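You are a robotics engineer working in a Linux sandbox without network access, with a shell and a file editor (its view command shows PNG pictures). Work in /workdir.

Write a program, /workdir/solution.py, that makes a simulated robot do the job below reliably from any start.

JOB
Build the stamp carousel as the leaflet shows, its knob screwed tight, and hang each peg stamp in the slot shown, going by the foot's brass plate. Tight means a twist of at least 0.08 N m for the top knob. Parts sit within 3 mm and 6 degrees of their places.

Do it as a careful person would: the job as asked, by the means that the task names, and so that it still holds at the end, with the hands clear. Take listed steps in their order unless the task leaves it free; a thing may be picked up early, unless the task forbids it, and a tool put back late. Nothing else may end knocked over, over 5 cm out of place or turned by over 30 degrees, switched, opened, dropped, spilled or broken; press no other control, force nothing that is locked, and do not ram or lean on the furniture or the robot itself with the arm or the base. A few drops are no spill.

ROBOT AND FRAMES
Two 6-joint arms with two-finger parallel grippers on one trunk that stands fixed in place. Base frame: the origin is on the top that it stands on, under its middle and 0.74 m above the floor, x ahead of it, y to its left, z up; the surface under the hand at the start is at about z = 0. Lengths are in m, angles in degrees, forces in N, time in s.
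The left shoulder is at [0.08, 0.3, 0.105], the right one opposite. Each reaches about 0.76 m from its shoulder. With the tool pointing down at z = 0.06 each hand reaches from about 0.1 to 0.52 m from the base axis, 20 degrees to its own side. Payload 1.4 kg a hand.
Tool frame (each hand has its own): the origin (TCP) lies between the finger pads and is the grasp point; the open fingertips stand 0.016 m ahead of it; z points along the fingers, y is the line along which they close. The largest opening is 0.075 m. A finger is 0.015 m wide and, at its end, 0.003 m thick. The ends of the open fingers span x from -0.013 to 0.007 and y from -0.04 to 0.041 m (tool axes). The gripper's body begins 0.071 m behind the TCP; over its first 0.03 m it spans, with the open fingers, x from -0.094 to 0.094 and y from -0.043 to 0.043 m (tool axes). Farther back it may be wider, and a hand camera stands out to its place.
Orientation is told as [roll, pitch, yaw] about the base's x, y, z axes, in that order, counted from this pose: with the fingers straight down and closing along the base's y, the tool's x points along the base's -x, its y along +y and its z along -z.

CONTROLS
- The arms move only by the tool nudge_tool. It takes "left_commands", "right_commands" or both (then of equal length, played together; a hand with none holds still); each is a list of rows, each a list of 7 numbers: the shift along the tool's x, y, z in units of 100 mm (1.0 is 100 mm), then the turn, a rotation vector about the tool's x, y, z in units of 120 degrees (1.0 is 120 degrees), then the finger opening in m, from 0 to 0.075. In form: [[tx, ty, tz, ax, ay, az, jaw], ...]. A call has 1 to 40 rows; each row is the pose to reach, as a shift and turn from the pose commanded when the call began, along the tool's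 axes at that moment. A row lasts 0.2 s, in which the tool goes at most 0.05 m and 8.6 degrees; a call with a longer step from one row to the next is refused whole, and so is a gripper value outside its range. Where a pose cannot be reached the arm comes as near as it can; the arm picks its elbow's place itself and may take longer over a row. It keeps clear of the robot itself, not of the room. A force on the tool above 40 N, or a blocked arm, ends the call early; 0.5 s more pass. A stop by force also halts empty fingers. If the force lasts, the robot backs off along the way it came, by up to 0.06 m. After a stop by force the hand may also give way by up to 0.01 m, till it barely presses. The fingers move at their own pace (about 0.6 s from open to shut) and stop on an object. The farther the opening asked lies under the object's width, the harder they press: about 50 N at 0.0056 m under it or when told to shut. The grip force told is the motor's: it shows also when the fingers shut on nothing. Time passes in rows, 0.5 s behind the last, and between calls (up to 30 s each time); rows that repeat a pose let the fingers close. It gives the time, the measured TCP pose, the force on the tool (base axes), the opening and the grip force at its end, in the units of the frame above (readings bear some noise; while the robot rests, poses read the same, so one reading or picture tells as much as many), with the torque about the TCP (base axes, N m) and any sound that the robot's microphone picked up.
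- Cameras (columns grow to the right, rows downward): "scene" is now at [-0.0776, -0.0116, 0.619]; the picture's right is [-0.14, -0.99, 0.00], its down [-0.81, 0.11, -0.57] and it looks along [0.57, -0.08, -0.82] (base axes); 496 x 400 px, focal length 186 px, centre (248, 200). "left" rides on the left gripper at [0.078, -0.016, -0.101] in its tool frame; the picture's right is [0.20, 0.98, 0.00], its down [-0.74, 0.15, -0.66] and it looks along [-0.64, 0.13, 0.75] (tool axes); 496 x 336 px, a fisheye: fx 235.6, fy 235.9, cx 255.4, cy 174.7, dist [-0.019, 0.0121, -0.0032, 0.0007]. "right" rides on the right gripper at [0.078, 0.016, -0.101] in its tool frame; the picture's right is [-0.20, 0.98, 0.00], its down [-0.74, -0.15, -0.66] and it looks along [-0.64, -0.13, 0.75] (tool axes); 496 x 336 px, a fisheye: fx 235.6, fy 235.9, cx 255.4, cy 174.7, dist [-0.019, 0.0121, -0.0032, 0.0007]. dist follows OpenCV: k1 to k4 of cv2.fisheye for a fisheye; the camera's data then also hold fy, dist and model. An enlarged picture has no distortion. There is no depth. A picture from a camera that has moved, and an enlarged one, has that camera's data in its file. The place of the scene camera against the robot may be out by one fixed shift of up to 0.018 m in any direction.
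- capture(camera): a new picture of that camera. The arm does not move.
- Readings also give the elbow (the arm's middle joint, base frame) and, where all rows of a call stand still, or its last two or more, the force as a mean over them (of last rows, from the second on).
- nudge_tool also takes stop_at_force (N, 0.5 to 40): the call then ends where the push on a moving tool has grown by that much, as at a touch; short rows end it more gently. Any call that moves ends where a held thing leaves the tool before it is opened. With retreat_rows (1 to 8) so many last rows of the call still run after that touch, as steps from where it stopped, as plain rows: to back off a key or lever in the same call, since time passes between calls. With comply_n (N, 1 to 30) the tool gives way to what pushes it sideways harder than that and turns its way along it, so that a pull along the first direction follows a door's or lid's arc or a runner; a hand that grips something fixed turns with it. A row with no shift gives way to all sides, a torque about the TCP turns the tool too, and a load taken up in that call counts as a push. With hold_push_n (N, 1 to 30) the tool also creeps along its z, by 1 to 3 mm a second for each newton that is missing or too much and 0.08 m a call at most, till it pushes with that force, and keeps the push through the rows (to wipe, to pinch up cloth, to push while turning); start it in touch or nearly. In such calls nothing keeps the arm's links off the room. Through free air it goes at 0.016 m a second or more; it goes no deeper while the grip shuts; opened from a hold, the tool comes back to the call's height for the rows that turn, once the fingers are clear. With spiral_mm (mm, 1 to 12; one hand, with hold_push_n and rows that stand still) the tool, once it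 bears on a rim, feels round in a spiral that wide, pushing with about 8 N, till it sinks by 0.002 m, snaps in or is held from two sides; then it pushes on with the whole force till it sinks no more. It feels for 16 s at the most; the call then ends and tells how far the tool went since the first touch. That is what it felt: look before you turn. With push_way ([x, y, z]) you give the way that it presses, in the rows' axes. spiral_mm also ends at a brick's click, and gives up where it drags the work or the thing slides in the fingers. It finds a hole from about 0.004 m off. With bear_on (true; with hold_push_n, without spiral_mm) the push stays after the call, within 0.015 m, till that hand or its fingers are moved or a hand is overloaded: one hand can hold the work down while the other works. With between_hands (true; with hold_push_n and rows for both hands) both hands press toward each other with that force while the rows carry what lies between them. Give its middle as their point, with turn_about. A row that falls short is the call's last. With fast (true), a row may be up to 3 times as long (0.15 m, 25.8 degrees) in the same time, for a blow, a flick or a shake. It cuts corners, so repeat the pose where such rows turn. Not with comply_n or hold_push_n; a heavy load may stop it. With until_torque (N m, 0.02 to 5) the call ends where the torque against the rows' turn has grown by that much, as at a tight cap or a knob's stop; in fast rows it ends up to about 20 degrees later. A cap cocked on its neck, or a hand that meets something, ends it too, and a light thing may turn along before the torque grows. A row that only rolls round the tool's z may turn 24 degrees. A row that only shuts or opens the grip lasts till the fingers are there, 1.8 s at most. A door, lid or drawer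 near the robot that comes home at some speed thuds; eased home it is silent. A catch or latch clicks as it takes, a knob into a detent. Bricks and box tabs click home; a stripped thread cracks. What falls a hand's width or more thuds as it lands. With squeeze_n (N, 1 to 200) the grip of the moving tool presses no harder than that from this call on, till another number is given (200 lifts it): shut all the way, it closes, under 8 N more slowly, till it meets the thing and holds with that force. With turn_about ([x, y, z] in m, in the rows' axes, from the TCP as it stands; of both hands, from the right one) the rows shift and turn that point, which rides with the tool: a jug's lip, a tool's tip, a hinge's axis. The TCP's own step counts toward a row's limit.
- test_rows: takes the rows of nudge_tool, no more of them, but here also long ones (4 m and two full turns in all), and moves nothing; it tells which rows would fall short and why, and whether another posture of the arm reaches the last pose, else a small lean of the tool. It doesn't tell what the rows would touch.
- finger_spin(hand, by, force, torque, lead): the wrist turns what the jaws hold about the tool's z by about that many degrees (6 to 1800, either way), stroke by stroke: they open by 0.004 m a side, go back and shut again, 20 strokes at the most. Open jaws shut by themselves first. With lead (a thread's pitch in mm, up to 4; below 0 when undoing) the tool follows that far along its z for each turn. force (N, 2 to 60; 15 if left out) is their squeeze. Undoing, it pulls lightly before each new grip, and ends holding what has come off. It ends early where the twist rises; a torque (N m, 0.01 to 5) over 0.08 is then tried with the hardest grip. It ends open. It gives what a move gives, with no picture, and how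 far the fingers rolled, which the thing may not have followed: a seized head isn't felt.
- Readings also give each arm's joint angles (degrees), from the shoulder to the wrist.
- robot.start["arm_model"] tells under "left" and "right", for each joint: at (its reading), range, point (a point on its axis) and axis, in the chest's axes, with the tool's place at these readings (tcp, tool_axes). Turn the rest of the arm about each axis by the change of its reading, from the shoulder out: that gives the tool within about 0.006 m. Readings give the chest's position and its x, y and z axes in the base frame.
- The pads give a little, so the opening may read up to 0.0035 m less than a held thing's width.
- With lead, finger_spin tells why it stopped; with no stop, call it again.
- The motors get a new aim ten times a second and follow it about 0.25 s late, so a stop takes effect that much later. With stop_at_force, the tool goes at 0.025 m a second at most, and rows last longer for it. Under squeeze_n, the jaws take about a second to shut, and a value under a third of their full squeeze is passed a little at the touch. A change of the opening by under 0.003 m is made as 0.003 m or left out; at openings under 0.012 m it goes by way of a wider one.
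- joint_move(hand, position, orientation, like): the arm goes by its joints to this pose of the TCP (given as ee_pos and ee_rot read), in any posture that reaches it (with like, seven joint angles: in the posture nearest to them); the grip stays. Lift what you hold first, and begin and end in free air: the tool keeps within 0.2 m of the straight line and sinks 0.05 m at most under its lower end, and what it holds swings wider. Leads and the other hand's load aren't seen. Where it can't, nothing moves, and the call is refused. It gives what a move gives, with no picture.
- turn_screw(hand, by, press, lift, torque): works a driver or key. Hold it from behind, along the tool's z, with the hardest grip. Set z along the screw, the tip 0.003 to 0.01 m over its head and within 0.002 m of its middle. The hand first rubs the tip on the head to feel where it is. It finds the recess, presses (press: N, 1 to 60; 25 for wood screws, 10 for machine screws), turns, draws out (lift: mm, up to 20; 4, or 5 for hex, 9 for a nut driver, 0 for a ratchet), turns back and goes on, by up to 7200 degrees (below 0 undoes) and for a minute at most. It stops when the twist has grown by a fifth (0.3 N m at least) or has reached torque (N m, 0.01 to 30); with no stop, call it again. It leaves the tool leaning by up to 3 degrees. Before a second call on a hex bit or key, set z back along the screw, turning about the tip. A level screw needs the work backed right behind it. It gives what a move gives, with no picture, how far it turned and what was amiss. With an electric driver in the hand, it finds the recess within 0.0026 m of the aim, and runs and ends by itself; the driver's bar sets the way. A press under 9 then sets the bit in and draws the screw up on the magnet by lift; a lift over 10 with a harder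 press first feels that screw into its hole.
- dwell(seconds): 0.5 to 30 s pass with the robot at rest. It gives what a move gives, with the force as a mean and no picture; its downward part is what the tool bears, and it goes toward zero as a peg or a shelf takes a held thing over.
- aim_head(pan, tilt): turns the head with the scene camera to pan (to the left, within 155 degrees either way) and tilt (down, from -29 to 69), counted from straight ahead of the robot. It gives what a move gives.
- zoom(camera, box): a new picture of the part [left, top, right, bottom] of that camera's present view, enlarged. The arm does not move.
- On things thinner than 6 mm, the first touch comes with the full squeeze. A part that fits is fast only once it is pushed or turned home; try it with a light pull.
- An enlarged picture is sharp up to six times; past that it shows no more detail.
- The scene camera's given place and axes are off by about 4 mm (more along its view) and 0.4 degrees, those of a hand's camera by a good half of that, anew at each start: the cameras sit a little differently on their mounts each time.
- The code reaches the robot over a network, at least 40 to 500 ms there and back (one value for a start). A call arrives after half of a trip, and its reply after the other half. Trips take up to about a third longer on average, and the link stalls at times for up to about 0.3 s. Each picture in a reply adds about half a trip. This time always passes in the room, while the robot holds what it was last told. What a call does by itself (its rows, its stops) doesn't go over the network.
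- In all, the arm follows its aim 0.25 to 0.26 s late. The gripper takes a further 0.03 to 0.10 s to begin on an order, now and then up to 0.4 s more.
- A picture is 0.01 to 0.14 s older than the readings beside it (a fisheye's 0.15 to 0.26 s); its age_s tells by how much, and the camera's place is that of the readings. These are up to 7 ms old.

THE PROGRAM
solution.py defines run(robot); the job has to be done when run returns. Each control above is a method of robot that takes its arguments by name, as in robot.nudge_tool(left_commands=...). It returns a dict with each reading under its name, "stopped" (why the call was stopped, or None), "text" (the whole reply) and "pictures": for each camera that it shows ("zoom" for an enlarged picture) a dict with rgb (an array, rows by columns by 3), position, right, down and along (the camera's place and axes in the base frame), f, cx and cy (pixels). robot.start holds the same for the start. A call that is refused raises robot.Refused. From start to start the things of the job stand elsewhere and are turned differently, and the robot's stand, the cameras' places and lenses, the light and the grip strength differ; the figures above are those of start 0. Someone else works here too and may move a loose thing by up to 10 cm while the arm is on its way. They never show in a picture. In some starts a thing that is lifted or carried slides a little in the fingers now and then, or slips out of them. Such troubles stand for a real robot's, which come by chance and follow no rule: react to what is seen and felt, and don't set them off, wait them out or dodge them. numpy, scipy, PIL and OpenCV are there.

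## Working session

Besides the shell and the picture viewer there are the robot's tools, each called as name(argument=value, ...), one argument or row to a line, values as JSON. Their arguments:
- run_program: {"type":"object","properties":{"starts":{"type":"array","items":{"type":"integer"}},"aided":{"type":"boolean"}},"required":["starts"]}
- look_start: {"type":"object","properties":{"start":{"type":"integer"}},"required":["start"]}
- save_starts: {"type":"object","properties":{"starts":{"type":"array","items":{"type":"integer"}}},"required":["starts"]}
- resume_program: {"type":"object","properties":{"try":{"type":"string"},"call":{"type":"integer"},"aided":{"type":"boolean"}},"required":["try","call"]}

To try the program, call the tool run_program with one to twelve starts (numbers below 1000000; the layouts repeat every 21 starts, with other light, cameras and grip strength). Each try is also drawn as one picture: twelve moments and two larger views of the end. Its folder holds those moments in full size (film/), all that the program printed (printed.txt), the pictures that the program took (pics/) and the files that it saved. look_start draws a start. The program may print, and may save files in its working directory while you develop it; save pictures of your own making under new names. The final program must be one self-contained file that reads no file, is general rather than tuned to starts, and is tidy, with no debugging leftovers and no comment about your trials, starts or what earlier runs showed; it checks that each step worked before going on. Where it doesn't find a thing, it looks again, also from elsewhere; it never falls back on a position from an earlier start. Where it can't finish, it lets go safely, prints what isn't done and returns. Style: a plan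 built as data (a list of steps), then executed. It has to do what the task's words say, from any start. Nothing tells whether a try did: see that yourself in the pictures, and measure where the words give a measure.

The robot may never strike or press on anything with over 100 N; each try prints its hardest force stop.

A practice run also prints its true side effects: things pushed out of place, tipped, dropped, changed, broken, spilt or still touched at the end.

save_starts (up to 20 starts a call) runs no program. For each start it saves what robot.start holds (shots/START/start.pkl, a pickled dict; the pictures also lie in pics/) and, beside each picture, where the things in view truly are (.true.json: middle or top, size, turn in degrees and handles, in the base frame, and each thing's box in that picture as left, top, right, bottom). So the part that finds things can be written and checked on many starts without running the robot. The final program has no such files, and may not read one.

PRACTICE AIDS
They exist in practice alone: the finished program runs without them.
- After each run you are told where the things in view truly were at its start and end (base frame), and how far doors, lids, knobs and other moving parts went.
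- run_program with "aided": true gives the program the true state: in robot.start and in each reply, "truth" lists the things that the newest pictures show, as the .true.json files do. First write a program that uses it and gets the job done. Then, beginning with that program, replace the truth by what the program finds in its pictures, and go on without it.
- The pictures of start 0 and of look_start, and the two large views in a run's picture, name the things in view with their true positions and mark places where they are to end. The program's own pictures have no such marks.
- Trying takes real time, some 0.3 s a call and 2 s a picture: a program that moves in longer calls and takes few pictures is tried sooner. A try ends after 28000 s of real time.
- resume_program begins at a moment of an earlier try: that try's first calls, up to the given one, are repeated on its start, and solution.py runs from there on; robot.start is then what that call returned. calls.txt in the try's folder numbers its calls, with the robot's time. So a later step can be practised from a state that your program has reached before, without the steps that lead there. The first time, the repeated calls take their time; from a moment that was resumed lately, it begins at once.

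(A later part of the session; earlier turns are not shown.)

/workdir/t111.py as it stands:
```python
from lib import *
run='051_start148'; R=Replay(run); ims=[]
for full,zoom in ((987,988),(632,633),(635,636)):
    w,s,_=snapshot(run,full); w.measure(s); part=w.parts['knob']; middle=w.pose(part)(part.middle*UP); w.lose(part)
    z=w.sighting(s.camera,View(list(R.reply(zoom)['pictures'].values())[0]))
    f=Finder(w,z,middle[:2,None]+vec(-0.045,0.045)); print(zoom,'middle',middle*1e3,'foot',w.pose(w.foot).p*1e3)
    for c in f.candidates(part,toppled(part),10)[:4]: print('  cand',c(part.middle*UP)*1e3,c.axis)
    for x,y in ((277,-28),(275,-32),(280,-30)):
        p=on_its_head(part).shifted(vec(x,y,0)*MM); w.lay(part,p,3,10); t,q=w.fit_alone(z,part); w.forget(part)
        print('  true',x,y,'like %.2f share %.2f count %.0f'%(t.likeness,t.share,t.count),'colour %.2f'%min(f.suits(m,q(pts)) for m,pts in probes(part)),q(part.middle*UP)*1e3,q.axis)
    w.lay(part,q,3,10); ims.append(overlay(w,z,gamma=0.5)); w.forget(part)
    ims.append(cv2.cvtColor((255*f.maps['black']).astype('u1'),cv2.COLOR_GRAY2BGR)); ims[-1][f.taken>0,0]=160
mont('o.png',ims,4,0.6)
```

```bash
cd /workdir && cat src/d_match.py
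```

```text
# ---------------------------------------------------------------- colours and edges

# Colours as shares of the table's colour in the same camera.
COLOUR = dict(foot=(0.33, 0.54, 0.49), brass=(0.82, 0.64, 0.27), wood=(0.80, 0.58, 0.38), steel=(0.7, 0.7, 0.7),
              hole=(0.1, 0.1, 0.1), black=(0.22, 0.22, 0.23), finger=(0.27, 0.27, 0.27), hub=(0.22, 0.21, 0.21),
              red=(0.87, 0.26, 0.24), orange=(0.99, 0.50, 0.21), yellow=(1.0, 0.80, 0.22), green=(0.27, 0.62, 0.32),
              teal=(0.21, 0.61, 0.60), blue=(0.25, 0.38, 0.75), purple=(0.49, 0.31, 0.68), pink=(0.98, 0.58, 0.69),
              white=(1.13, 1.10, 1.05), lit=(1.13, 1.10, 1.05), grey=(0.6, 0.6, 0.61), brown=(0.44, 0.29, 0.20),
              rubber=(0.56, 0.28, 0.24), olive=(0.18, 0.24, 0.11))
BRIGHTNESS = dict(hole=(0.0, 1.0), black=(0.0, 0.36), hub=(0.0, 0.4), finger=(0.0, 0.42), steel=(0.25, 1.6), white=(0.33, 2.0),
                  lit=(0.85, 2.0), grey=(0.36, 0.75), wood=(0.27, 1.1), brown=(0.15, 0.42), rubber=(0.12, 0.6))
GLOSSY = LARGE + ('brown', 'foot', 'brass')


def likeness(rgb, material):
    """0 to 1: how well these colours (shares of the table's) suit the material. Brass is olive where it mirrors the foot."""
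    plain = colour_match(rgb, material)
    return np.maximum(plain, colour_match(rgb, 'olive')) if material == 'brass' else plain


def colour_match(rgb, material):
    """0 to 1: how well these colours suit one named colour, in light or shade."""
    light = rgb.mean(-1)
    r, g, b = COLOUR[material]
    mean = (r + g + b) / 3
    low, high = BRIGHTNESS.get(material, (0.5 * mean, 1.7 * mean))
    cost = (np.maximum(low - light, 0) ** 2 + np.maximum(light - high, 0) ** 2) / 0.07 ** 2
    if material == 'hole':
        return np.exp(-0.5 * cost)
    scale = 1 / (light + 0.15)
    u, v = (rgb[..., 0] - rgb[..., 1]) * scale, (rgb[..., 2] - rgb[..., 1]) * scale
    tint = vec(r - g, b - g) / mean
    strength = norm(tint)
    if strength < 0.1:
        return np.exp(-0.5 * (cost + (u * u + v * v) / (0.16 if material == 'hub' else 0.07) ** 2))
    along = (u * tint[0] + v * tint[1]) / strength
    across = (u * tint[1] - v * tint[0]) / strength
    due = strength * light * scale
    off = np.maximum(np.maximum((0.35 if material == 'foot' else 0.8) * due - along, along - 1.3 * due), 0)
    return np.exp(-0.5 * (cost + (off ** 2 + across ** 2) / (0.04 + 0.04 * strength) ** 2))


def contrast(a, b):
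    """Difference of two colours, in which tint counts more than shading."""
    d = a - b
    grey = d.mean(-1)
    return np.sqrt(grey ** 2 + 2.5 * np.sum((d - grey[..., None]) ** 2, -1))


def edge_merit(inside, outside, material, core=None, least=0.03):
    """0 to 1: how well two colours suit an edge of this material. Gloss hides the colour at a rim, but not at its `core`."""
    step = contrast(inside, outside) / (0.25 + 0.5 * (inside.mean(-1) + outside.mean(-1)))
    suits = likeness(inside, material) if core is None else np.maximum(likeness(inside, material), 0.7 * likeness(core, material))
    merit = step ** 2 / (step ** 2 + 0.08 ** 2) * (least + (1 - least) * suits)
    if material == 'hole':
        return merit * (inside.mean(-1) < outside.mean(-1))
    if material == 'white':
        return merit * np.where(inside.mean(-1) > outside.mean(-1), 1.0, 0.4)
    return merit if material in ('steel', 'grey') else merit * (1 - 0.75 * likeness(outside, material))


def edge_candidates(image, uv, normal, material, reach, depth, keep=3):
    """Offsets along each normal at which an edge of the material may lie, and their merits."""
    steps = np.arange(-reach - 3, reach + 4)
    line = uv[:, None] + steps[:, None] * normal[:, None]
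    side = 1.2 * normal[:, None, ::-1] * [1, -1]
    profile = (sample(image, line) + sample(image, line + side) + sample(image, line - side)) / 3
    slope = contrast(profile[:, 2:], profile[:, :-2])[:, 1:-1]
    left, middle, right = slope[:, :-2], slope[:, 1:-1], slope[:, 2:]
    core = sample(image, line[:, 3:-3] - (depth[:, None] * normal)[:, None]) if material in GLOSSY else None
    merit = edge_merit((profile[:, :-6] + profile[:, 1:-5]) / 2, (profile[:, 6:] + profile[:, 5:-1]) / 2, material, core,
                       0.25 if reach <= 6 else 0.03)
    strongest = cv2.dilate(slope.astype(np.float32), np.ones((1, 9), np.uint8))[:, 1:-1]
    merit *= ((middle >= left) & (middle > right)) * (middle / np.maximum(strongest, 1e-6))
    offset = steps[3:-3] + 0.5 * (right - left) / np.maximum(2 * middle - left - right, 1e-6)
    best = np.argsort(-merit, 1)[:, :keep]
    merit = np.take_along_axis(merit, best, 1)
    return np.where(merit > 0, np.take_along_axis(offset, best, 1), 0.0), merit
```

```bash
cd /workdir && cat src/h_find.py
```

```text
# ---------------------------------------------------------------- finding parts

WORK_AREA, CLUTTER_HEIGHT = ((0.07, 0.55), (-0.41, 0.41)), 0.105


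def probes(part):
    """Points within the part's main pieces, by material, the most telling material first."""
    groups = {}
    for piece in part.shape:
        if piece.kind != 'mark' and piece.material not in ('steel', 'rubber') and piece.radius > 0.012:
            reach = np.abs(piece.points[:, :2]).max()
            rings = ((0.35, 0), (0.6, 0), (0.92, 0)) if reach > 0.03 else ((0.8, -0.7), (0.8, 0.7))
            groups[piece.material] = np.vstack([circle(out * reach, piece.centre[2] + up * piece.half_height, 10)
                                                for out, up in rings])
    if part.kind.endswith('stamp'):
        size = DIM[part.kind]
        groups['wood'] = np.vstack([groups['wood'], np.linspace(size['z2'] + 3, size['z3'] - 3, 10)[:, None] * MM * UP])
    return sorted(groups.items(), key=lambda item: (item[0] in ('white', 'grey'), item[0] == ('hub' if part.keyed else 'wood')))


def on_its_side(part):
    """The pose in which a part lies on the table over the origin, pointing along x."""
    points = np.vstack([piece.points for piece in part.shape]) - part.middle * UP
    R = max((rot_y(angle) for angle in np.arange(88, 100) * DEG), key=lambda R: (points @ R[2]).min())
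    return Pose(-(points @ R[2]).min() * UP, R) @ Pose(-part.middle * UP)


def on_its_head(part):
    return Pose(2 * part.middle * UP, rot_x(np.pi))


def toppled(part):
    """The poses in which a part can come to rest over the origin after a fall. A wheel leans, with its rim on the ground."""
    if part.keyed:
        return [Pose(part.radius * np.sin(tilt) * UP, rot(tilt * level(angle)))
                for tilt in vec(10, 22, 34) * DEG for angle in np.arange(0, 360, 30) * DEG]
    sides = [Pose(R=rot_z(angle)) @ on_its_side(part) for angle in np.arange(0, 360, 20) * DEG]
    return sides + [on_its_head(part)] * (part.name == 'knob')


class Finder:
    """Looks in one picture for parts whose place is not known."""

    def __init__(self, world, sighting, area):
        self.world, self.sighting, self.maps = world, sighting, {}
        self.area = table_grid(area, 3 * MM).reshape(-1, 3)
        self.search_on(None)

    def search_on(self, support):
        """Turns the search to the table (None) or to a part's disc, and notes which pixels are explained by what is known."""
        world, view = self.world, self.sighting.view
        self.camera, self.grid = world.camera(self.sighting.camera, view, world.belief.x)[0], self.area
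        if support:
            (middle, radius, half), place = cylinders_of(support)[0], world.pose(support).p
            self.grid = self.area[np.linalg.norm((self.area - place)[:, :2], axis=1) < radius] + (place[2] + middle + half) * UP
        bodies = {name: body[:2] for name, body in world.bodies(self.sighting.camera, world.belief.x).items()}
        self.taken = np.zeros((view.height, view.width), np.uint8)
        for outline in sorted(outlines(view, self.camera, bodies), key=lambda o: self.camera(o.pose(o.piece.centre))[2]):
            self.taken[outline.mask(view, 1) > 0] = not support or outline.piece is not support.shape[0]

    def suits(self, material, points):
        """How well the colours at each set of points suit the material, leaving out those that are hidden."""
        if material not in self.maps:
            white = 'white' if self.world.parts['grey'].known else 'lit'
            faces = dict(wood=['wood', 'rubber'], white=[white]).get(material, [material])
            self.maps[material] = np.max([likeness(self.sighting.image, face) for face in faces], 0).astype(np.float32)
        X = self.camera.inverse()(points)
        uv = self.sighting.view.project(X)
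        clear = (sample(self.taken, uv) == 0) & self.sighting.view.shows(uv) & (X[..., 2] > 0)
        return (sample(self.maps[material], uv) * clear).sum(-1) / np.maximum(clear.sum(-1), 0.5 * clear.shape[-1])

    def candidates(self, part, rests, count):
        """The poses at which the picture's colours suit the part best."""
        groups, found = probes(part), []
        for rest in rests:
            places, score = self.grid, 1.0
            for material, points in groups:
                score = score * self.suits(material, places[:, None] + rest(points))
                places, score = places[score > 0.08], score[score > 0.08]
            material, points = groups[0]
            middle = rest(points).mean(0)
            around = circle(np.linalg.norm(rest(points) - middle, axis=1).max() + 0.02, 0, 12)
            score = score * (1 - self.suits(material, places[:, None] + middle + around))
            found += [(score[i], rest.shifted(places[i])) for i in np.argsort(-score)[:300]]
        best, middle, alike = [], groups[0][1].mean(0), 0.97 if part.keyed else 0.8
        for score, pose in sorted(found, key=lambda item: -item[0]):
            apart = (norm(pose(middle) - other(middle)) > 0.02 or pose.axis @ other.axis < alike for other in best)
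            if len(best) < count and all(apart):
                best.append(pose)
        return best

    def turned_right(self, part, pose):
        """The foot with its plate, or a wheel with its slots, where the picture has them."""
        angles = np.arange(0, 360, 2) * DEG
        if part.name == 'foot':
            material, sign = 'brass', 1
            points = np.array([[x, y, DIM['foot']['h']] for x in (33, 43) for y in (-15, -8, 0, 8, 15)]) * MM
        else:
            slots, first, radius = SLOTS[part.name]
            material, sign = 'wood', -1
            points = np.array([(radius + more) * level(first + k * 2 * np.pi / slots) + 2 * MM * UP
                               for k in range(slots) for more in (0, 0.005, 0.01)])
        shifts = [vec(x, y, 0) * MM for x in (-4, -2, 0, 2, 4) for y in (-4, -2, 0, 2, 4)]
        turned_points = np.array([points @ rot_z(a).T for a in angles])
        score = sign * self.suits(material, pose(np.array(shifts)[:, None, None] + turned_points))
        return pose @ Pose(R=rot_z(angles[cv2.blur(score.max(0)[None].astype(np.float32), (3, 1)).argmax()]))

    def tried(self, part, pose, expected=False):
        """How well the part suits the picture near this pose, and its best pose. Where it is `expected`, any edges will do."""
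        world = self.world
        world.lay(part, self.turned_right(part, pose) if part.keyed else pose, 3, 4 if part.keyed else 10)
        tally, pose = world.fit_alone(self.sighting, part)
        world.forget(part)
        colour = min(self.suits(material, pose(points)) for material, points in probes(part))
        plenty = max(12, 7 * MM * self.sighting.view.f[0] / norm(pose.p - self.camera.p))
        return (tally.share if expected else tally.likeness) * min(1, tally.count / plenty) * min(1, colour / 0.35), pose

    def clutter(self):
        """The faces (normal, offset) of a block round each large wooden thing that is no part of the job."""
        places = table_grid(((0.07, 0.62), (-0.52, 0.52)), 2 * MM)
        wood = (self.suits('wood', places[:, :, None]) > 0.3).astype(np.uint8)
        wood = cv2.morphologyEx(cv2.morphologyEx(wood, cv2.MORPH_OPEN, np.ones((3, 3))), cv2.MORPH_CLOSE, np.ones((5, 5)))
        count, labels = cv2.connectedComponents(wood)
        patches = [places[labels == k] for k in range(1, count)]
        return [ConvexHull(np.vstack([patch, patch + CLUTTER_HEIGHT * UP])).equations
                for patch in patches if len(patch) * (2 * MM) ** 2 > 0.01]

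    def guesses(self, part):
        """Scores and poses for a part. One that got lost may lie toppled, or on a disc, or at the seat it was bound for."""
        world = self.world
        discs = [disc for disc in world.parts.values() if part.strayed and disc.keyed and disc.known and not disc.held]
        ways = [([Pose()], 2 if part.keyed else 5, 0.02), (toppled(part), 10, -0.06 * part.keyed)]
        for support in [None] + discs:
            self.search_on(support)
            for rests, count, bias in ways[:1 + part.strayed]:
                for score, pose in (self.tried(part, pose) for pose in self.candidates(part, rests, count)):
                    if not (support and Space(world).gaps(pose, skin_points(part)).min() < -3 * MM):
                        yield score + bias - 0.05 * bool(support), pose
        seat = world.bound_for.get(part)
        if seat and seat.parent.known:
            self.taken[:] = 0
            for place in seat.landings(part):
                yield self.tried(part, world.pose(seat.parent) @ place, expected=True)

    def ranking(self, part, earlier=()):
        """The guesses worth a second look, the best first. Given those of an `earlier` picture, it adds to their scores."""
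        self.taken[:] = 0
        again = [(score + more, pose) for score, pose in earlier for more, pose in [self.tried(part, pose)]]
        return sorted((guess for guess in again or self.guesses(part) if guess[0] > 0.4), key=lambda guess: -guess[0])

    def find(self, parts, least):
        """Places those parts in the world whose score is high enough. Returns doubtful places of those that got lost."""
        leads = []
        for part in sorted(parts, key=lambda part: part.name not in LARGE):
            guesses, places = self.ranking(part), []
            if guesses and guesses[0][0] > least:
                self.world.lay(part, guesses[0][1], 100, 20)
                self.world.measure(self.sighting, [part.name], aligned=True)
            elif part.last_place is not None:
                for place in (pose(part.middle * UP) for _, pose in guesses):
                    places += [place] * all(norm(place - other) > 0.03 for other in places)
                leads += [(part, place) for place in places[:3]]
        return leads
```

```bash
cd /workdir && cat src/l_look.py && cat lib.py && cat t91.py t92.py t93.py
```

```text
# ---------------------------------------------------------------- looking

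# Places from which the left hand's camera overlooks the table: x, y, z, yaw, tilt. The right hand's are mirrored.
LOOKOUTS = ((0.24, 0.22, 0.19, -45, 18), (0.39, 0.18, 0.19, -80, 29), (0.36, 0.09, 0.21, 10, 26),
            (0.23, 0.02, 0.19, -10, 22), (0.21, 0.12, 0.18, -85, 18))


class Looker(Mover):
    """Keeps track of where the parts are. `steady` holds those that were looked for anew and found where they had been."""

    def __init__(self, world):
        super().__init__(world)
        self.steady = set()

    def seek(self, sighting):
        """Looks in a picture for the missing parts, and closer where a hand's wide view leaves a doubt. Returns such places."""
        world, missing = self.world, self.world.unknown()
        leads = Finder(world, sighting, WORK_AREA).find(missing, 0.66) if missing else []
        for part, place in leads:
            if sighting.camera != 'scene' and not part.known:
                self.finder_at(sighting.camera, part, place).find([part], 0.64)
        refound = [part for part in missing if part.known and part.last_place is not None]
        self.steady -= set(missing)
        self.steady |= {part for part in refound if norm(world.pose(part).p - part.last_place) < 4 * MM}
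        return [place for _, place in leads]

    def finder_at(self, camera, part, place):
        """A finder for an enlarged picture of one place where a part may be."""
        sighting = self.world.zoom(camera, place, max(0.13, 3 * part.radius))
        return Finder(self.world, sighting, place[:2, None] + vec(-0.045, 0.045))

    def review(self, sighting):
        """Learns from a picture and seeks the loose parts that have left their places. Returns those."""
        world = self.world
        seen = world.measure(sighting)
        built = [seen.get(part.name) for part in world.parts.values() if part.mounted or part is world.foot]
        seen['foot'] = any(built) or False not in built
        gone = [part for part in world.parts.values() if part.loose and seen.get(part.name) is False and part not in self.steady]
        for part in gone:
            world.lose(part)
        if gone:
            self.seek(sighting)
        return [part for part in gone if part not in self.steady]

    def look(self, arm):
        """A look round before the hand goes in among the parts."""
        moved = self.review(self.world.capture(arm.name))
        if moved:
            raise Trouble(' and '.join(part.name for part in moved) + ' not found in its place')

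    def hover(self, arm, tool, opening):
        """Brings one open hand to a pose, with the other out of the way unless it holds something out, and looks round."""
        if not self.load(self.other(arm)):
            self.park(self.other(arm))
        self.travel(arm, tool, opening)
        self.look(arm)

    def peer(self, arm, part, point, width=0.085):
        """A close look at a point. Tells whether the part is where it is thought to be: True, False, or None for unclear."""
        return self.world.measure(self.world.zoom(arm.name, point, width)).get(part.name)

    def lookouts(self):
        """Arms and poses from which their cameras overlook the table."""
        for arm, (x, y, z, yaw, tilt) in product(self.arms, LOOKOUTS):
            pose = Pose([x, y * arm.side, z], tool_axes(yaw * arm.side * DEG, tilt * DEG))
            if Space(self.world).gaps(pose, hand_balls(arm, OPEN)).min() > 15 * MM and joint_margin(arm.joints_for(pose)) > DEG:
                yield arm, pose

    def viewpoints(self, point, without=()):
        """Arms and poses from which their cameras have close sights of a point, from different sides, the freest first."""
        space, options, views = Space(self.world, without), [], []
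        for arm, yaw, back, tilt in product(self.arms, SPINS[::2], (0, 0.04, 0.08), (22, 44)):
            tool = Pose(point + 0.075 * UP - back * level(yaw), tool_axes(yaw, tilt * DEG))
            cost = unease(arm, [(space, tool, hand_balls(arm, OPEN))]) + 6 * space.screening(tool(arm.mount.p), point)
            options.append((cost + back / 0.02 + tilt / 10, arm, tool, unit(tool(arm.mount.p) - point)))
        for cost, arm, tool, sight in sorted(options, key=lambda option: option[0]):
            if cost < np.inf and all(sight @ other < 0.7 for *_, other in views):
                views.append((arm, tool, sight))
        return [view[:2] for view in views]

    def search_round(self, leads):
        """Arms and poses for a search: close to the doubtful places, over the table, and all round the foot."""
        world = self.world
        yield from (view for place in leads for view in self.viewpoints(place)[:1])
        yield from self.lookouts()
        for angle in SPINS[2::4] if world.foot.known else ():
            yield from self.viewpoints(world.pose(world.foot).p + 0.075 * level(angle) + 0.013 * UP)[:1]

    def look_from(self, arm, pose):
        self.park(self.other(arm))
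        self.travel(arm, pose, OPEN)
        return self.world.capture(arm.name)

    def get_ready(self):
        """Finds the parts, and learns where the cameras and hands truly are."""
        world = self.world
        world.call('aim_head', pan=0, tilt=55)
        self.park_both()
        world.capture('scene')
        self.seek(world.panorama())
        for part in world.parts.values():
            if part.known:
                world.lay(part, world.pose(part), 2.5, 1.5)
        world.belief.reset('scene', SCENE_DOUBT, world.belief.x[world.belief.at['scene']])
        for arm, pose in self.lookouts():
            sighting = self.look_from(arm, pose)
            world.measure(sighting, ['rim 1', 'rim -1'])
            world.measure(sighting)
            self.seek(sighting)
        self.survey()
        if not world.foot.known:
            raise Trouble('the foot is not found')
        world.fence = fence_around([world.pose(part).p[:2] for part in world.parts.values() if part.known])

    def survey(self):
        """Looks over the table from the head, and from the hands as long as a part is missing."""
        self.park_both()
        sighting = self.world.panorama()
        self.review(sighting)
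        leads = self.seek(sighting)
        if not any(part.keyed for part in self.world.unknown()):
            self.world.clutter = Finder(self.world, sighting, WORK_AREA).clutter()
        for arm, pose in self.search_round(leads) if self.world.unknown() else ():
            if not self.load(arm):
                sighting = self.look_from(arm, pose)
                self.world.measure(sighting)
                self.seek(sighting)
                if not self.world.unknown():
                    break
        self.park_both()

    def examine(self, part):
        """Looks closely at a part that may have toppled, and again from another side: one outline can suit several poses."""
        world, middle, guesses = self.world, self.world.pose(part)(part.middle * UP), []
        views = self.viewpoints(middle, [part]) if part.strayed and not part.keyed and part not in self.steady else []
        for (arm, tool), least in zip(views, (0.45, 0.85)):
            self.steady.add(part)
            self.hover(arm, tool, OPEN)
            world.lose(part)
            guesses = self.finder_at(arm.name, part, middle).ranking(part, guesses)
            if not guesses or guesses[0][0] < least:
                raise Trouble(f'{part.name} is not under the hand')
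            world.lay(part, guesses[0][1], 3, 5)

    def square_hole(self, wheel):
        """Looks which way the wheel's square hole is turned; eight slots leave that open by 45 degrees."""
        world, top = self.world, DIM[wheel.name]['h'] * MM
        views = self.viewpoints(world.pose(wheel)(wheel.middle * UP), [wheel])
        if not views:
            raise Trouble(f'{wheel.name} is out of reach')
        arm, tool = views[0]
        self.hover(arm, tool, OPEN)
        sighting = world.zoom(arm.name, world.pose(wheel)(top * UP), 0.05)
        world.measure(sighting)
        camera = world.camera(arm.name, sighting.view, world.belief.x)[0]
        ring = np.array([circle(radius * MM, top, 64) for radius in (4.7, 5.0, 5.3)])
        light = sample(sighting.image, sighting.view.project((camera.inverse() @ world.pose(wheel))(ring))).mean((0, 2))
        if light @ np.cos(4 * np.arange(64) * 2 * np.pi / 64) < 0:
            wheel.rest = wheel.rest @ Pose(R=rot_z(np.pi / 4))
import os; os.environ['OMP_NUM_THREADS']='1'; os.environ['OPENBLAS_NUM_THREADS']='1'
import pickle,json,glob,sys,time
for f in sorted(glob.glob('/workdir/'+os.environ.get('SRC','src')+'/*.py')): exec(compile(open(f).read(),f,'exec'))
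from mont import mont
exec(compile(open('/workdir/dev.py').read(),'dev.py','exec'))
np.set_printoptions(precision=2,suppress=True,linewidth=200)
U=np.repeat([1e3,57.3],3)
def truth(start):
    out={}
    for t in json.load(open(f'/workdir/shots/{start}/pics/000_scene.true.json'))['things']:
        n=t['name']; w=n.split()
        k='foot' if 'foot' in n else w[1] if 'collar' in n or 'sleeve' in n or 'stamp' in n else n[0]+'wheel'
        if k in('collar','sleeve'): k+='2' if k+'1' in out else '1'
        out[k]=Pose([t['centre'][0],t['centre'][1],0],rot_z((t['yaw']-90)*DEG))
    return out
class Replay:
    class Refused(Exception): pass
    def __init__(s,run):
        s.dir=f'/workdir/runs/{run}'; s.log=pickle.load(open(s.dir+'/log.pkl','rb')); s.n=0
        files=iter(sorted((f for f in glob.glob(s.dir+'/pics/*.png') if not os.path.basename(f).startswith('000_')),key=lambda f:int(os.path.basename(f).split('_')[0])))
        files=list(files); extra=len(files)-sum(len(e[2]['pictures']) for e in s.log); files=iter(files[extra:] if 0<extra<=3 and os.path.exists(s.dir+'/first.txt') else files)
        s.files={(n+1,c):next(files,None) for n,e in enumerate(s.log) for c in e[2]['pictures']}
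        f=s.dir+'/start.pkl'
        s.start=pickle.load(open(f if os.path.exists(f) else f'/workdir/shots/{run.split("start")[1]}/start.pkl','rb'))
    def reply(s,n):
        name,kw,r,_=s.log[n-1]; r=dict(r)
        r['pictures']={c:dict(p,rgb=cv2.imread(s.files[n,c])[:,:,::-1]) for c,p in r['pictures'].items()}
        return r
    def __getattr__(s,name):
        def g(**kw):
            s.n+=1; assert s.log[s.n-1][0]==name,(s.n,name,s.log[s.n-1][0]); return s.reply(s.n)
        return g
def overlay(w,s,scale=1,gamma=0.7,label=False):
    view=s.view; im=(255*(view.rgb[:,:,::-1]/255.)**gamma).astype('u1'); im=cv2.resize(im,None,fx=scale,fy=scale,interpolation=cv2.INTER_CUBIC)
    x=w.belief.x; seen=set()
    for o in outlines(view,w.camera(s.camera,view,x)[0],{k:b[:2] for k,b in w.bodies(s.camera,x).items()}):
        if o.piece.material=='robot' or o.piece.kind=='rim': continue
        for p in o.uv[o.free]: cv2.circle(im,tuple(np.round(((p+.5)*scale-.5)*8).astype(int)),6,(0,255,0),-1,cv2.LINE_AA,3)
        if label and o.name not in seen: cv2.putText(im,o.name,tuple((o.uv.max(0)*scale).astype(int)),0,0.5,(0,255,255),1); seen.add(o.name)
    return im

def snapshot(run,n,_c={}):
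    """World and sighting as they were just before the measure at call n."""
    if run not in _c: _c[run]=Replay(run)
    R=_c[run]; st=pickle.load(open(f'{R.dir}/m/{n:04d}.pkl','rb')); w=World(R); set_state(w,st)
    first=int(open(R.dir+'/first.txt').read()) if os.path.exists(R.dir+'/first.txt') else 0
    pic=list(R.reply(n-first)['pictures'].values())[0]
    return w,w.sighting(st['camera'],View(pic)),st['names']
def snaps(run): return sorted(int(os.path.basename(f)[:-4]) for f in glob.glob(f'/workdir/runs/{run}/m/*.pkl'))
def verdicts(w,s,names,scale=1,gamma=0.6):
    view=s.view; im=(255*(view.rgb[:,:,::-1]/255.)**gamma).astype('u1'); im=cv2.resize(im,None,fx=scale,fy=scale,interpolation=cv2.INTER_CUBIC)
    x=w.belief.x; cam,cs=w.camera(s.camera,view,x); B=w.bodies(s.camera,x); seen=outlines(view,cam,{k:b[:2] for k,b in B.items()})
    for name in names:
        ps=[o for o in seen if o.name==name and o.free.any()]
        if not ps: continue
        t=Trace(view,name,ps,cam,cs,*B[name][1:]); t.search(s.image,4); t.evidence(0*x,0)
        for p,f,a in zip(t.uv,t.support>0.15,t.alien): cv2.circle(im,tuple(np.round(((p+.5)*scale-.5)*8).astype(int)),9,(0,255,0) if f else (0,0,255) if a else (0,255,255),-1,cv2.LINE_AA,3)
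    return im
# list snapshots in which the loose knob is large in a hand picture
from lib import *
out=[]
for d in sorted(glob.glob('runs/03[067]_*')+glob.glob('runs/040_*')+glob.glob('runs/028_*')):
    run=os.path.basename(d)
    if not os.path.exists(d+'/log.pkl'): continue
    got=0; ns=snaps(run); R=Replay(run)
    for n in ns:
        st=pickle.load(open(f'{d}/m/{n:04d}.pkl','rb'))
        if st['camera']=='scene' or st['parts']['knob'][0] is not None or st['parts']['knob'][1] is None: continue
        pics=R.log[n-1][2]['pictures']
        if not pics: continue
        pic=list(pics.values())[0]; p=st['parts']['knob'][1][0]+0.012*UP
        ax=np.array([pic['right'],pic['down'],pic['along']]); X=ax@(p-np.array(pic['position']))
        if X[2]<0.03: continue
        size=0.026*pic['f']/norm(X); 
        if pic.get('model')=='fisheye':
            ok=X[2]/norm(X)>0.8 and size>28
        else:
            u,v=X[0]/X[2]*pic['f']+pic['cx'],X[1]/X[2]*pic['f']+pic['cy']; ok=60<u<436 and 60<v<436
        if ok: out.append((run,n,pic.get('model')=='fisheye',round(size)))
pickle.dump(out,open('knobset.pkl','wb')); print(len(out),sum(o[2] for o in out))
from lib import *
import random
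S=pickle.load(open('knobset.pkl','rb')); random.seed(1); random.shuffle(S); S=[s for s in S if not s[2] and s[3]>70]
res=[]
_t=Trace.tally
def tl(s):
    t=_t(s); miss=np.where(s.merit>0.1,np.abs(s.offset),9).min(1)/ (s.view_scale) 
    t.soft=s.weight@np.exp(-0.5*(miss/0.4)**2)/s.weight.sum(); t.sup=s.weight@np.minimum(s.support/0.5,1)/s.weight.sum(); return t
Trace.tally=tl
_i=Trace.__init__
def ini(s,view,*a): _i(s,view,*a); s.view_scale=s.depth/2.2
Trace.__init__=ini
for run,n,fish,size in S[:int(sys.argv[1])]:
    w,s,names=snapshot(run,n); knob=w.parts['knob']; v=w.measure(s); t=w.tallies.get('knob')
    if not t or t.count<20 or t.share<0.5: continue
    p=w.pose(knob)
    if p.axis[2]<0.9: continue
    w.lose(knob); F=Finder(w,s,p.p[:2,None]+vec(-0.04,0.04))
    def all_(rests):
        o=[]
        for pose in F.candidates(knob,rests,3 if len(rests)==1 else 10):
            w.lay(knob,pose,3,10); t,_=w.fit_alone(s,knob); w.forget(knob)
            if t.count>15: o.append((t.likeness,t.share,(t.likeness+t.share)/2,t.soft,t.sup))
        return np.max(o or [np.zeros(5)],0)
    res.append((all_([Pose()]),all_(toppled(knob))))
A=np.array(res); pickle.dump(A,open(sys.argv[2],'wb')); print(len(A))
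for k,nm in enumerate('likeness share mean soft sup'.split()):
    print(nm,'right',np.percentile(A[:,0,k],[0,5,25,50]),'wrong',np.percentile(A[:,1,k],[50,75,95,100]),'margin',np.percentile(A[:,0,k]-A[:,1,k],[0,5,10,25,50]),'lost',np.sum(A[:,0,k]<A[:,1,k]))
import os; os.environ['SRC']='src_040'
from lib import *
import random
S=[s for s in pickle.load(open('knobset.pkl','rb')) if not s[2] and s[3]>110]; random.seed(2); random.shuffle(S)
rs=np.arange(9,13.1,0.2); zs=np.arange(21,25.6,0.25); tot=np.zeros((len(rs),len(zs))); ims=[]; k=0
for run,n,fish,size in S:
    w,s,names=snapshot(run,n); knob=w.parts['knob']; v=w.measure(s); t=w.tallies.get('knob')
    if not t or t.count<35 or t.share<0.9: continue
    cam=w.camera(s.camera,s.view,w.belief.x)[0]; T=cam.inverse()@w.pose(knob); g=s.image.mean(-1)
    sc=np.zeros_like(tot)
    for i,r in enumerate(rs):
        for j,z in enumerate(zs):
            a=sample(g,s.view.project(T(circle((r-0.2)*MM,z*MM,64)))); b=sample(g,s.view.project(T(circle((r+0.2)*MM,z*MM,64))))
            sc[i,j]=np.mean(np.minimum(np.abs(a-b),0.05))
    i,j=np.unravel_index(sc.argmax(),sc.shape); print(run,n,size,round(np.arcsin(unit(cam.p-w.pose(knob).p)[2])/DEG),rs[i].round(1),zs[j],sc.max().round(3)); tot+=sc; k+=1
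    c=s.view.project(T(0.012*UP)); M=np.array([[300/size*0.62,0,150-c[0]*300/size*0.62],[0,300/size*0.62,150-c[1]*300/size*0.62]])
    ims.append(cv2.warpAffine((255*(s.view.rgb[:,:,::-1]/255.)**0.5).astype('u1'),M,(300,300)))
    if k>=15: break
i,j=np.unravel_index(tot.argmax(),tot.shape); print(rs[i],zs[j])
cv2.imwrite('o.png',np.vstack([np.hstack(ims[i:i+5]) for i in (0,5,10)]))
```

```bash
cd /workdir && cat src/g_world.py
```

```text
# ---------------------------------------------------------------- what the robot believes

SCENE_DOUBT = [10 * MM] * 3 + [0.4 * DEG] * 3


class Trouble(Exception):
    """Something is not as the step expects it."""


def caught(pose):
    """Whether a loose part at this pose is caught at the spindle's top."""
    return bool(pose.p[2] > DIM['foot']['z1'] * MM)


def table_doubt(part, pose, shift, turn, propped=False):
    leaning = vec(max(1.5, 0.1 * part.radius / MM), 6, 6) * (propped or caught(pose))
    return [shift, shift, *leaning, turn if part.keyed or abs(pose.axis[2]) < 0.5 else 0]


class Part:
    """A part rests on its parent: the table (None), another part, or the arm that holds it."""

    def __init__(self, name):
        self.name, self.kind, self.shape = name, kind_of(name), shape_of(name)
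        self.parent, self.rest, self.pivot, self.last_place = None, None, 0.0, None
        self.middle = max(piece.points[:, 2].max() for piece in self.shape) / 2
        self.radius = max(np.hypot(*piece.points[:, :2].T).max() for piece in self.shape)
        self.keyed, self.reversible = name in ('foot', 'lwheel', 'swheel'), self.kind in ('collar', 'sleeve')

    @property
    def known(self):
        return self.rest is not None and (not isinstance(self.parent, Part) or self.parent.known)

    @property
    def loose(self):
        return self.known and self.parent is None

    @property
    def strayed(self):
        """It got lost at some time, and so it may have toppled or lean on something."""
        return self.last_place is not None and self.name != 'foot'

    @property
    def perched(self):
        """It has come to rest on a disc or on the carousel, not on the table."""
        return self.loose and min(self.rest(piece.points)[:, 2].min() for piece in self.shape) > 2 * MM

    @property
    def held(self):
        return self.known and isinstance(self.parent, Arm)

    @property
    def mounted(self):
        return self.rest is not None and isinstance(self.parent, Part)

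    @property
    def slack(self):
        """How far a touch may move the part on its parent."""
        if self.parent is None:
            return self.doubt(*table_doubt(self, self.rest, 2, 2))
        if self.held:
            return self.doubt(3, 0.3, 3, 1.5, 7, 1.5)
        if self.parent.name == 'foot' and not self.keyed:
            return self.doubt(0.1, 0.1, 0.6, 0.1, 0.1, 0)
        return self.doubt(1, 1, 0.4, 1, 1, 2 * self.keyed)

    def doubt(self, *sigma):
        """The covariance of a shift (mm) and a turn (degrees) about the point at which the part is held or hangs."""
        mix = np.diag(np.repeat([MM, DEG], 3) * sigma)
        mix[:3, 3:] = skew(self.rest.axis * self.pivot) @ mix[3:, 3:]
        return mix @ mix.T


class Sighting:
    """A picture, made ready for fitting."""

    def __init__(self, camera, view, white):
        self.camera, self.view = camera, view
        self.image = cv2.GaussianBlur((view.rgb / white).astype(np.float32), (0, 0), 0.6)


def table_colour(view):
    """The table's colour in a picture: the lighter of the untinted pixels where the table should be."""
    grid = table_grid(((0.12, 0.52), (-0.3, 0.3)), 4 * MM).reshape(-1, 3)
    X = view.stated.inverse()(grid)
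    uv = view.project(X)
    colours = sample(view.rgb.astype(np.float32), uv[view.shows(uv) & (X[:, 2] > 0)])
    tint = colours / colours.mean(1, keepdims=True).clip(1)
    colours = colours[np.linalg.norm(tint - np.median(tint, 0), axis=1) < 0.1]
    light = colours.mean(1)
    return np.median(colours[(light >= np.percentile(light, 45)) & (light <= np.percentile(light, 90))], 0)


class World:
    """The robot's controls and cameras, and one joint estimate of cameras, arms and parts."""

    def __init__(self, robot):
        self.robot, self.belief = robot, Belief()
        self.belief.reset('scene', SCENE_DOUBT)
        self.arms = {name: Arm(name, self.belief, robot.start) for name in ('left', 'right')}
        self.parts = {name: Part(name) for name in PART_NAMES}
        for name in PART_NAMES:
            self.belief.reset(name, np.zeros(6))
        self.foot = self.parts['foot']
        self.white, self.full_view, self.clutter, self.fence = {}, {}, [], fence_around([(0.5, 0.3), (0.5, -0.3)])
        self.bound_for = {}

    def call(self, control, **arguments):
        try:
            reply = getattr(self.robot, control)(**arguments)
        except self.robot.Refused as refusal:
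            raise Trouble(f'{control} was refused: {refusal}') from None
        if 'left_ee_pos' in reply:
            for arm in self.arms.values():
                arm.read(reply)
        return reply

    # -- poses

    def frames(self, x):
        """Pose and slopes of the table (None), both tools and every known part."""
        frames = {None: (Pose(), np.zeros((6, len(x))))}
        frames.update({arm: arm.tool(x) for arm in self.arms.values()})
        for part in self.parts.values():
            if part.known:
                frames[part] = carried(frames[part.parent], part.rest, x, self.belief.at[part.name])
        return frames

    def pose(self, thing):
        if thing and not thing.known:
            raise Trouble(f'{thing.name} is not found')
        return self.frames(self.belief.x)[thing][0]

    def local(self, part):
        """A part's pose on its parent."""
        return part.rest.nudged(self.belief.x[self.belief.at[part.name]])

    def put(self, part, parent, rest, sigma, pivot=0.0):
        """Notes that a part rests on a parent, within this shift (mm) and turn (degrees) about its pivot."""
        part.parent, part.rest, part.pivot = parent, rest, pivot
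        self.belief.reset(part.name, part.doubt(*sigma))

    def lay(self, part, pose, shift, turn):
        """Notes that a part rests on the table. One that has strayed into a neighbour is propped on it, as is a tilted wheel."""
        tilted = part.keyed and norm(pose.axis[:2]) > 1e-6
        crowded = part.strayed and Space(self, [part]).gaps(pose.shifted(3 * MM * UP), skin_points(part)).min() < 0
        self.put(part, None, pose, table_doubt(part, pose, shift, turn, tilted or crowded), part.middle)

    def unsettle(self, part, *sigma):
        """Notes that a part may have moved on its parent by this shift (mm) and turn (degrees)."""
        self.belief.loosen(part.name, part.doubt(*sigma))

    def lose(self, part):
        """Notes that a part is not where it was thought to be."""
        part.last_place = self.pose(part).p
        self.forget(part)

    def forget(self, part):
        part.parent, part.rest = None, None

    @contextmanager
    def supposing(self):
        """Within it parts may be put elsewhere; afterwards all is as before."""
        x, P = self.belief.x.copy(), self.belief.P.copy()
        places = {part: (part.parent, part.rest, part.pivot) for part in self.parts.values()}
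        try:
            yield
        finally:
            self.belief.x, self.belief.P = x, P
            for part, place in places.items():
                part.parent, part.rest, part.pivot = place

    def unknown(self):
        return [part for part in self.parts.values() if part.rest is None]

    def camera(self, name, view, x):
        if name == 'scene':
            return carried((Pose(), np.zeros((6, len(x)))), view.stated, x, self.belief.at['scene'])
        arm = self.arms[name]
        return carried(arm.tool(x), Pose(arm.mount.p, arm.reading.R.T @ view.stated.R), x, self.belief.at[name + ' eye'])

    def bodies(self, camera, x):
        frames = self.frames(x)
        bodies = {part.name: (part.shape, *frames[part]) for part in self.parts.values() if part.known}
        for arm in self.arms.values():
            bodies.update(arm.bodies(frames[arm], own_camera=arm.name == camera))
        return bodies

    # -- pictures

    def sighting(self, camera, view):
        if camera not in self.white:
            self.white[camera] = table_colour(view)
        return Sighting(camera, view, self.white[camera])

    def capture(self, camera):
        self.full_view[camera] = View(self.call('capture', camera=camera)['pictures'][camera])
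        return self.sighting(camera, self.full_view[camera])

    def enlarge(self, camera, low, high):
        return self.call('zoom', camera=camera, box=[float(v) for v in (*low, *high)])['pictures']['zoom']

    def zoom(self, camera, point, width):
        """An enlarged picture that shows about this width around a point."""
        view = self.full_view[camera]
        if camera == 'scene':
            place = self.camera(camera, view, self.belief.x)[0]
        else:
            arm = self.arms[camera]
            place = arm.pose @ arm.mount.nudged(self.belief.x[self.belief.at[camera + ' eye']])
        X = place.inverse()(point)
        half = np.clip(width * view.f[0] / norm(X), 83, 300) / 2 * vec(1, view.height / view.width if camera == 'scene' else 1)
        centre = np.clip(view.project(X), half, vec(view.width, view.height) - half)
        return self.sighting(camera, View(self.enlarge(camera, centre - half, centre + half)))

    def panorama(self):
        """The whole work area in six enlarged pictures of the scene camera, joined."""
        view = self.full_view['scene']
        size = vec(view.width, view.height) * view.f[0] / 1080
        corner = view.project(view.stated.inverse()(vec(0.29, 0, 0))) - size * [1.5, 1]
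        tiles = [[self.enlarge('scene', corner + size * [i, j], corner + size * [i + 1, j + 1]) for i in range(3)]
                 for j in range(2)]
        joined = np.vstack([np.hstack([tile['rgb'] for tile in row]) for row in tiles])
        return self.sighting('scene', View(dict(tiles[0][0], rgb=joined)))

    def fit(self, sighting, names, P=None, aligned=False):
        return fit_picture(self.belief.x, self.belief.P if P is None else P, sighting.view, sighting.image,
                           lambda x: self.camera(sighting.camera, sighting.view, x), lambda x: self.bodies(sighting.camera, x),
                           names, aligned)

    def fit_alone(self, sighting, part):
        """How well a part suits a picture if nothing else may move, and its best pose on its parent. Learns nothing."""
        at, alone = self.belief.at[part.name], np.zeros_like(self.belief.P)
        alone[at, at] = self.belief.P[at, at]
        x, _, tallies = self.fit(sighting, [part.name], alone)
        return tallies.get(part.name, Tally()), part.rest.nudged(x[at])

    def measure(self, sighting, names=None, aligned=False):
        """Learns from a picture. Returns {name: True or False} for the bodies that it confirms or refutes."""
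        names = names or [part.name for part in self.parts.values() if part.known]
        x, P, tallies = self.fit(sighting, names, aligned=aligned)
        poor = [name for name, tally in tallies.items() if tally.share < 0.6]
        if poor:
            good, nudged = [name for name in tallies if name not in poor], {}
            for name in poor:
                if name in self.parts and tallies[name].count > 10:
                    slack = {name: self.parts[name].slack}
                    loosened = self.belief.loosened({**nudged, **slack})
                    tally = self.fit(sighting, good + [name], loosened, aligned)[2].get(name, Tally())
                    if tally.share > max(0.7, tallies[name].share + 0.15) and tally.found > 10:
                        good, nudged, tallies[name] = good + [name], {**nudged, **slack}, tally
            trusted = [name for name in tallies if tallies[name].share > 0.5]
            x, P, _ = self.fit(sighting, trusted, self.belief.loosened(nudged), aligned)
        self.belief.x, self.belief.P = x, P
        return {name: bool(tally.share > 0.5) for name, tally in tallies.items()
                if tally.share > 0.5 and tally.found > 5 or tally.share < 0.35 and tally.against > max(6, 0.45 * tally.count)}
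```

```bash
cd /workdir && cat ed.py && cat src/b_shapes.py | sed -n 1,135p && python3 t111.py
```

```text
def sub(f,a,b,cnt=1):
    f=f if '/' in f or f.endswith('.py') else __import__('glob').glob(f'/workdir/src/{f}_*.py')[0]
    s=open(f).read(); assert s.count(a)>=1,(f,a); open(f,'w').write(s.replace(a,b,cnt))
# ---------------------------------------------------------------- shapes of the parts (given in mm)

class Piece:
    """One simple solid of a part: convex ('hull'), a flat cut-out ('plate') or a flat patch ('mark').

    A piece `facing` down shows only from below. Above its `crown` it is a glossy dome, whose outline is hard to see.
    Its true outline strays from the given one by its `roughness`.
    """

    def __init__(self, kind, material, points, thickness=0.0, facing=1, crown=np.inf, roughness=0.16):
        self.kind, self.material, self.facing, self.crown, self.roughness = kind, material, facing, crown * MM, roughness * MM
        self.points = np.array(points, float) * MM
        self.thickness = thickness * MM
        low, high = self.points.min(0), self.points.max(0)
        self.centre = (low + high) / 2
        self.radius = norm(high - low) / 2
        self.half_height = (high[2] - low[2]) / 2


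def circle(radius, z, count=48):
    a = np.arange(count) * 2 * np.pi / count
    return np.c_[radius * np.cos(a), radius * np.sin(a), np.full(count, z)]


def square(side, z):
    return np.array([[x * side / 2, y * side / 2, z] for x, y in ((1, 1), (-1, 1), (-1, -1), (1, -1))])


def turned(material, profile, count=48, **traits):
    return Piece('hull', material, np.vstack([circle(r, z, count) for r, z in profile]), **traits)


def slotted_disc(radius, slots, first, width, inner, mouth, z):
    points = []
    half, edge = width / 2, width / 2 + mouth
    rim = np.sqrt(radius ** 2 - edge ** 2)
    slot = np.array([[rim, -edge, z], [rim - mouth, -half, z], [inner, -half, z],
                     [inner, half, z], [rim - mouth, half, z], [rim, edge, z]])
    side = np.arcsin(edge / radius)
    for k in range(slots):
        a = first + k * 2 * np.pi / slots
        points += list(slot @ rot_z(a).T)
        for b in np.linspace(a + side, a + 2 * np.pi / slots - side, 72 // slots)[1:-1]:
            points.append(radius * level(b) + z * UP)
    return points


def foot_shape(d):
    return [turned('foot', [(d['R'], d['z0']), (d['R'], d['h'] - d['c']), (d['R'] - d['c2'], d['h'])], 96),
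            Piece('mark', 'brass', [[d[x], side * d['w'], d['h']] for x, side in (('x1', 1), ('x0', 1), ('x0', -1), ('x1', -1))]),
            Piece('hull', 'steel', np.vstack([square(d['s'], d['h']), square(d['s'], d['z1']), square(d['s2'], d['z2'])])),
            turned('steel', [(d['r'], d['z2']), (d['r'], d['z3'] - 1), (d['r'] - 1, d['z3'])], 24)]


def ring_shape(material, d):
    return [turned(material, [(d['r'] - d['c'], 0), (d['r'], d['c']), (d['r'], d['h'] - d['c']), (d['r'] - d['c'], d['h'])]),
            Piece('mark', 'hole', circle(d['b'], d['h'])), Piece('mark', 'hole', circle(d['b'], 0), facing=-1)]


def wheel_shape(slots, first, d):
    return [Piece('plate', 'wood', slotted_disc(d['R'], slots, first, d['w'], d['i'], d['m'], d['t']), d['t']),
            turned('hub', [(d['r'], d['t']), (d['r'], d['h'] - 0.5), (d['r'] - 0.5, d['h'])]),
            Piece('mark', 'hole', square(d['s'], d['h'])), Piece('mark', 'hole', square(d['s'], 0), facing=-1)]


def stamp_shape(colour, d):
    return [turned('wood', [(d['R'], d['z0']), (d['R'], d['z1']), (d['R'] * 0.6, d['z2'])]),
            turned('wood', [(d['n'], d['z2']), (d['n'], d['z3'])], 24),
            turned(colour, [(d['r'] - 0.7, d['z3']), (d['r'], d['z3'] + 0.9), (d['r'], d['z4']),
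                            (0.83 * d['r'], d['z5'] - 1.8), (0.45 * d['r'], d['z5'])], crown=d['z4'] + 2),
            turned('rubber', [(d['R'] - 0.9, 0), (d['R'] - 0.9, d['z0'])], facing=-1)]


def knob_shape(d):
    return [turned('black', [(d['b'], 0), (d['b'], d['z0'])]),
            turned('black', [(d['b'], d['z0']), (d['r'], d['z1']), (d['r'], d['z2']), (d['t'], d['h'])], roughness=0.45),
            Piece('mark', 'hole', circle(d['hole'], 0, 24), facing=-1)]


# The parts' radii, widths and heights, as the shapes above use them.
DIM = dict(
    foot=dict(R=56, h=12, z0=1.5, c=2.0, c2=3.0, x0=29.8, x1=46.2, w=19.3, s=8, z1=131.7, s2=5, z2=135.2, r=2.86, z3=146),
    collar=dict(r=13, h=8, c=0.6, b=6.7), sleeve=dict(r=10.3, h=36, c=0.5, b=6.65),
    lwheel=dict(R=83, w=9.6, i=61.4, m=3.4, t=4, r=11.8, h=18, s=8.6),
    swheel=dict(R=54.5, w=9.6, i=32.9, m=3.4, t=4, r=11.8, h=18, s=8.6),
    lstamp=dict(R=13.88, z0=2.1, z1=13.6, z2=15.5, n=4, z3=33.2, r=9.93, z4=46.5, z5=52.2),
    sstamp=dict(R=10, z0=1.8, z1=9.3, z2=11.2, n=4, z3=27.55, r=8.47, z4=40.6, z5=46.4),
    knob=dict(b=8.7, z0=6.1, r=12.9, z1=8, z2=20.8, t=10, h=24, hole=3.8))
LARGE = ('red', 'orange', 'yellow', 'green', 'teal', 'blue', 'purple', 'pink')
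SMALL = ('white', 'black', 'grey', 'brown')
PART_NAMES = ('foot', 'lwheel', 'swheel', *LARGE, 'brown', 'black', 'grey', 'white',
              'collar1', 'collar2', 'sleeve1', 'sleeve2', 'knob')
# Number of slots, angle of the first from the square's side, and the radius at which a stamp hangs.
SLOTS = dict(lwheel=(8, np.pi / 8, 66 * MM), swheel=(4, 0.0, 37.6 * MM))


def kind_of(name):
    return 'lstamp' if name in LARGE else 'sstamp' if name in SMALL else name.rstrip('12')


def shape_of(name):
    kind = kind_of(name)
    if kind in SLOTS:
        return wheel_shape(*SLOTS[kind][:2], DIM[kind])
    if kind in ('collar', 'sleeve'):
        return ring_shape('brass' if kind == 'collar' else 'black', DIM[kind])
    if kind in ('lstamp', 'sstamp'):
        return stamp_shape(name, DIM[kind])
    return foot_shape(DIM[kind]) if kind == 'foot' else knob_shape(DIM[kind])


def box(x, y, z):
    return Piece('hull', 'robot', [[a, b, c] for a in x for b in y for c in z])


# A finger in the tool's frame: (z, x of its back edge, thickness), and its silhouette in the hand's own camera.
FINGER_SECTIONS = ((16, -7, 2.8), (-12, -31, 7.6), (-36, -55, 17.5), (-54, -94, 27), (-70, -94, 28))
FINGER_RIM = ((5.9, 22.9, -49.6), (5.9, 14.6, -29.6), (5.9, 7.3, -11.6), (5.9, 5.9, -3.6), (5.9, 4.1, 6.4), (5.9, 2.7, 14.4),
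              (3.6, 1.5, 18.2), (-2.4, 0, 15.7), (-9.8, 0.7, 13.4), (-16, 0.7, 6.4), (-24.7, 0.7, -5.6), (-33.9, 0.7, -19.6))


def finger_shape(side):
    rings = [[[x, side * y, z] for x in (back, 7) for y in (0, thick)] for z, back, thick in FINGER_SECTIONS]
    return [Piece('hull', 'robot', a + b) for a, b in zip(rings, rings[1:])]


def rim_shape(side):
    return [Piece('rim', 'finger', np.array(FINGER_RIM) * [1, side, 1])]


def palm_shape(side):
    """The gripper's body, its motor and its camera."""
    return [box((-94, 7), (-43, 43), (-92, -62)), box((-96, -14), (-30, 30), (-200, -92)),
            box((-14, 74), (min(0, -16 * side) - 5, max(0, -16 * side) + 5), (-128, -112)),
            box((72, 104), (-18 * side - 15, -18 * side + 15), (-128, -96))]
988 middle [279.59 -29.93  12.9 ] foot [362.63  23.7    0.  ]
  cand [297.59   9.07  12.9 ] [-0.17  0.98  0.  ]
  cand [291.59  12.07  12.9 ] [0.5  0.87 0.  ]
  cand [279.59 -20.93  12.9 ] [ 0.77 -0.64  0.  ]
  cand [294.59  12.07  12.9 ] [-0.77  0.64  0.  ]
  true 277 -28 like 0.46 share 0.74 count 47 colour 0.92 [280.1  -29.49  12.  ] [ 0. -0. -1.]
  true 275 -32 like 0.46 share 0.65 count 44 colour 0.92 [279.95 -29.61  12.  ] [ 0. -0. -1.]
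  true 280 -30 like 0.49 share 0.77 count 48 colour 0.92 [280.23 -29.41  12.  ] [ 0. -0. -1.]
633 middle [278.37 -27.54  11.25] foot [326.33  20.22   0.  ]
  cand [263.37   5.46  12.9 ] [-0.94  0.34  0.  ]
  cand [260.37   8.46  12.9 ] [ 0.17 -0.98  0.  ]
  cand [257.37   5.46  12.9 ] [1. 0. 0.]
  cand [260.37  -0.54  12.9 ] [0.17 0.98 0.  ]
  true 277 -28 like 0.51 share 0.82 count 48 colour 0.95 [281.25 -27.9   10.62] [ 0.05  0.05 -1.  ]
  true 275 -32 like 0.52 share 0.82 count 49 colour 0.94 [280.95 -28.39  11.15] [ 0.05  0.06 -1.  ]
  true 280 -30 like 0.51 share 0.80 count 47 colour 0.95 [281.22 -27.98  10.72] [ 0.05  0.05 -1.  ]
636 middle [264.07  10.81  13.97] foot [326.33  20.24   0.  ]
  cand [273.07 -25.19  12.9 ] [-0.77  0.64  0.  ]
  cand [279.07 -34.19  12.9 ] [-0.94 -0.34  0.  ]
  cand [273.07 -34.19  12.9 ] [ 0.77 -0.64  0.  ]
  cand [276.07 -34.19  12.9 ] [-0.17 -0.98  0.  ]
  true 277 -28 like 0.55 share 0.80 count 45 colour 0.91 [278.83 -27.64  10.87] [-0.01  0.05 -1.  ]
  true 275 -32 like 0.55 share 0.80 count 46 colour 0.91 [279.   -28.    11.17] [-0.01  0.05 -1.  ]
  true 280 -30 like 0.57 share 0.83 count 47 colour 0.91 [279.11 -28.24  11.38] [-0.01  0.05 -1.  ]
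```

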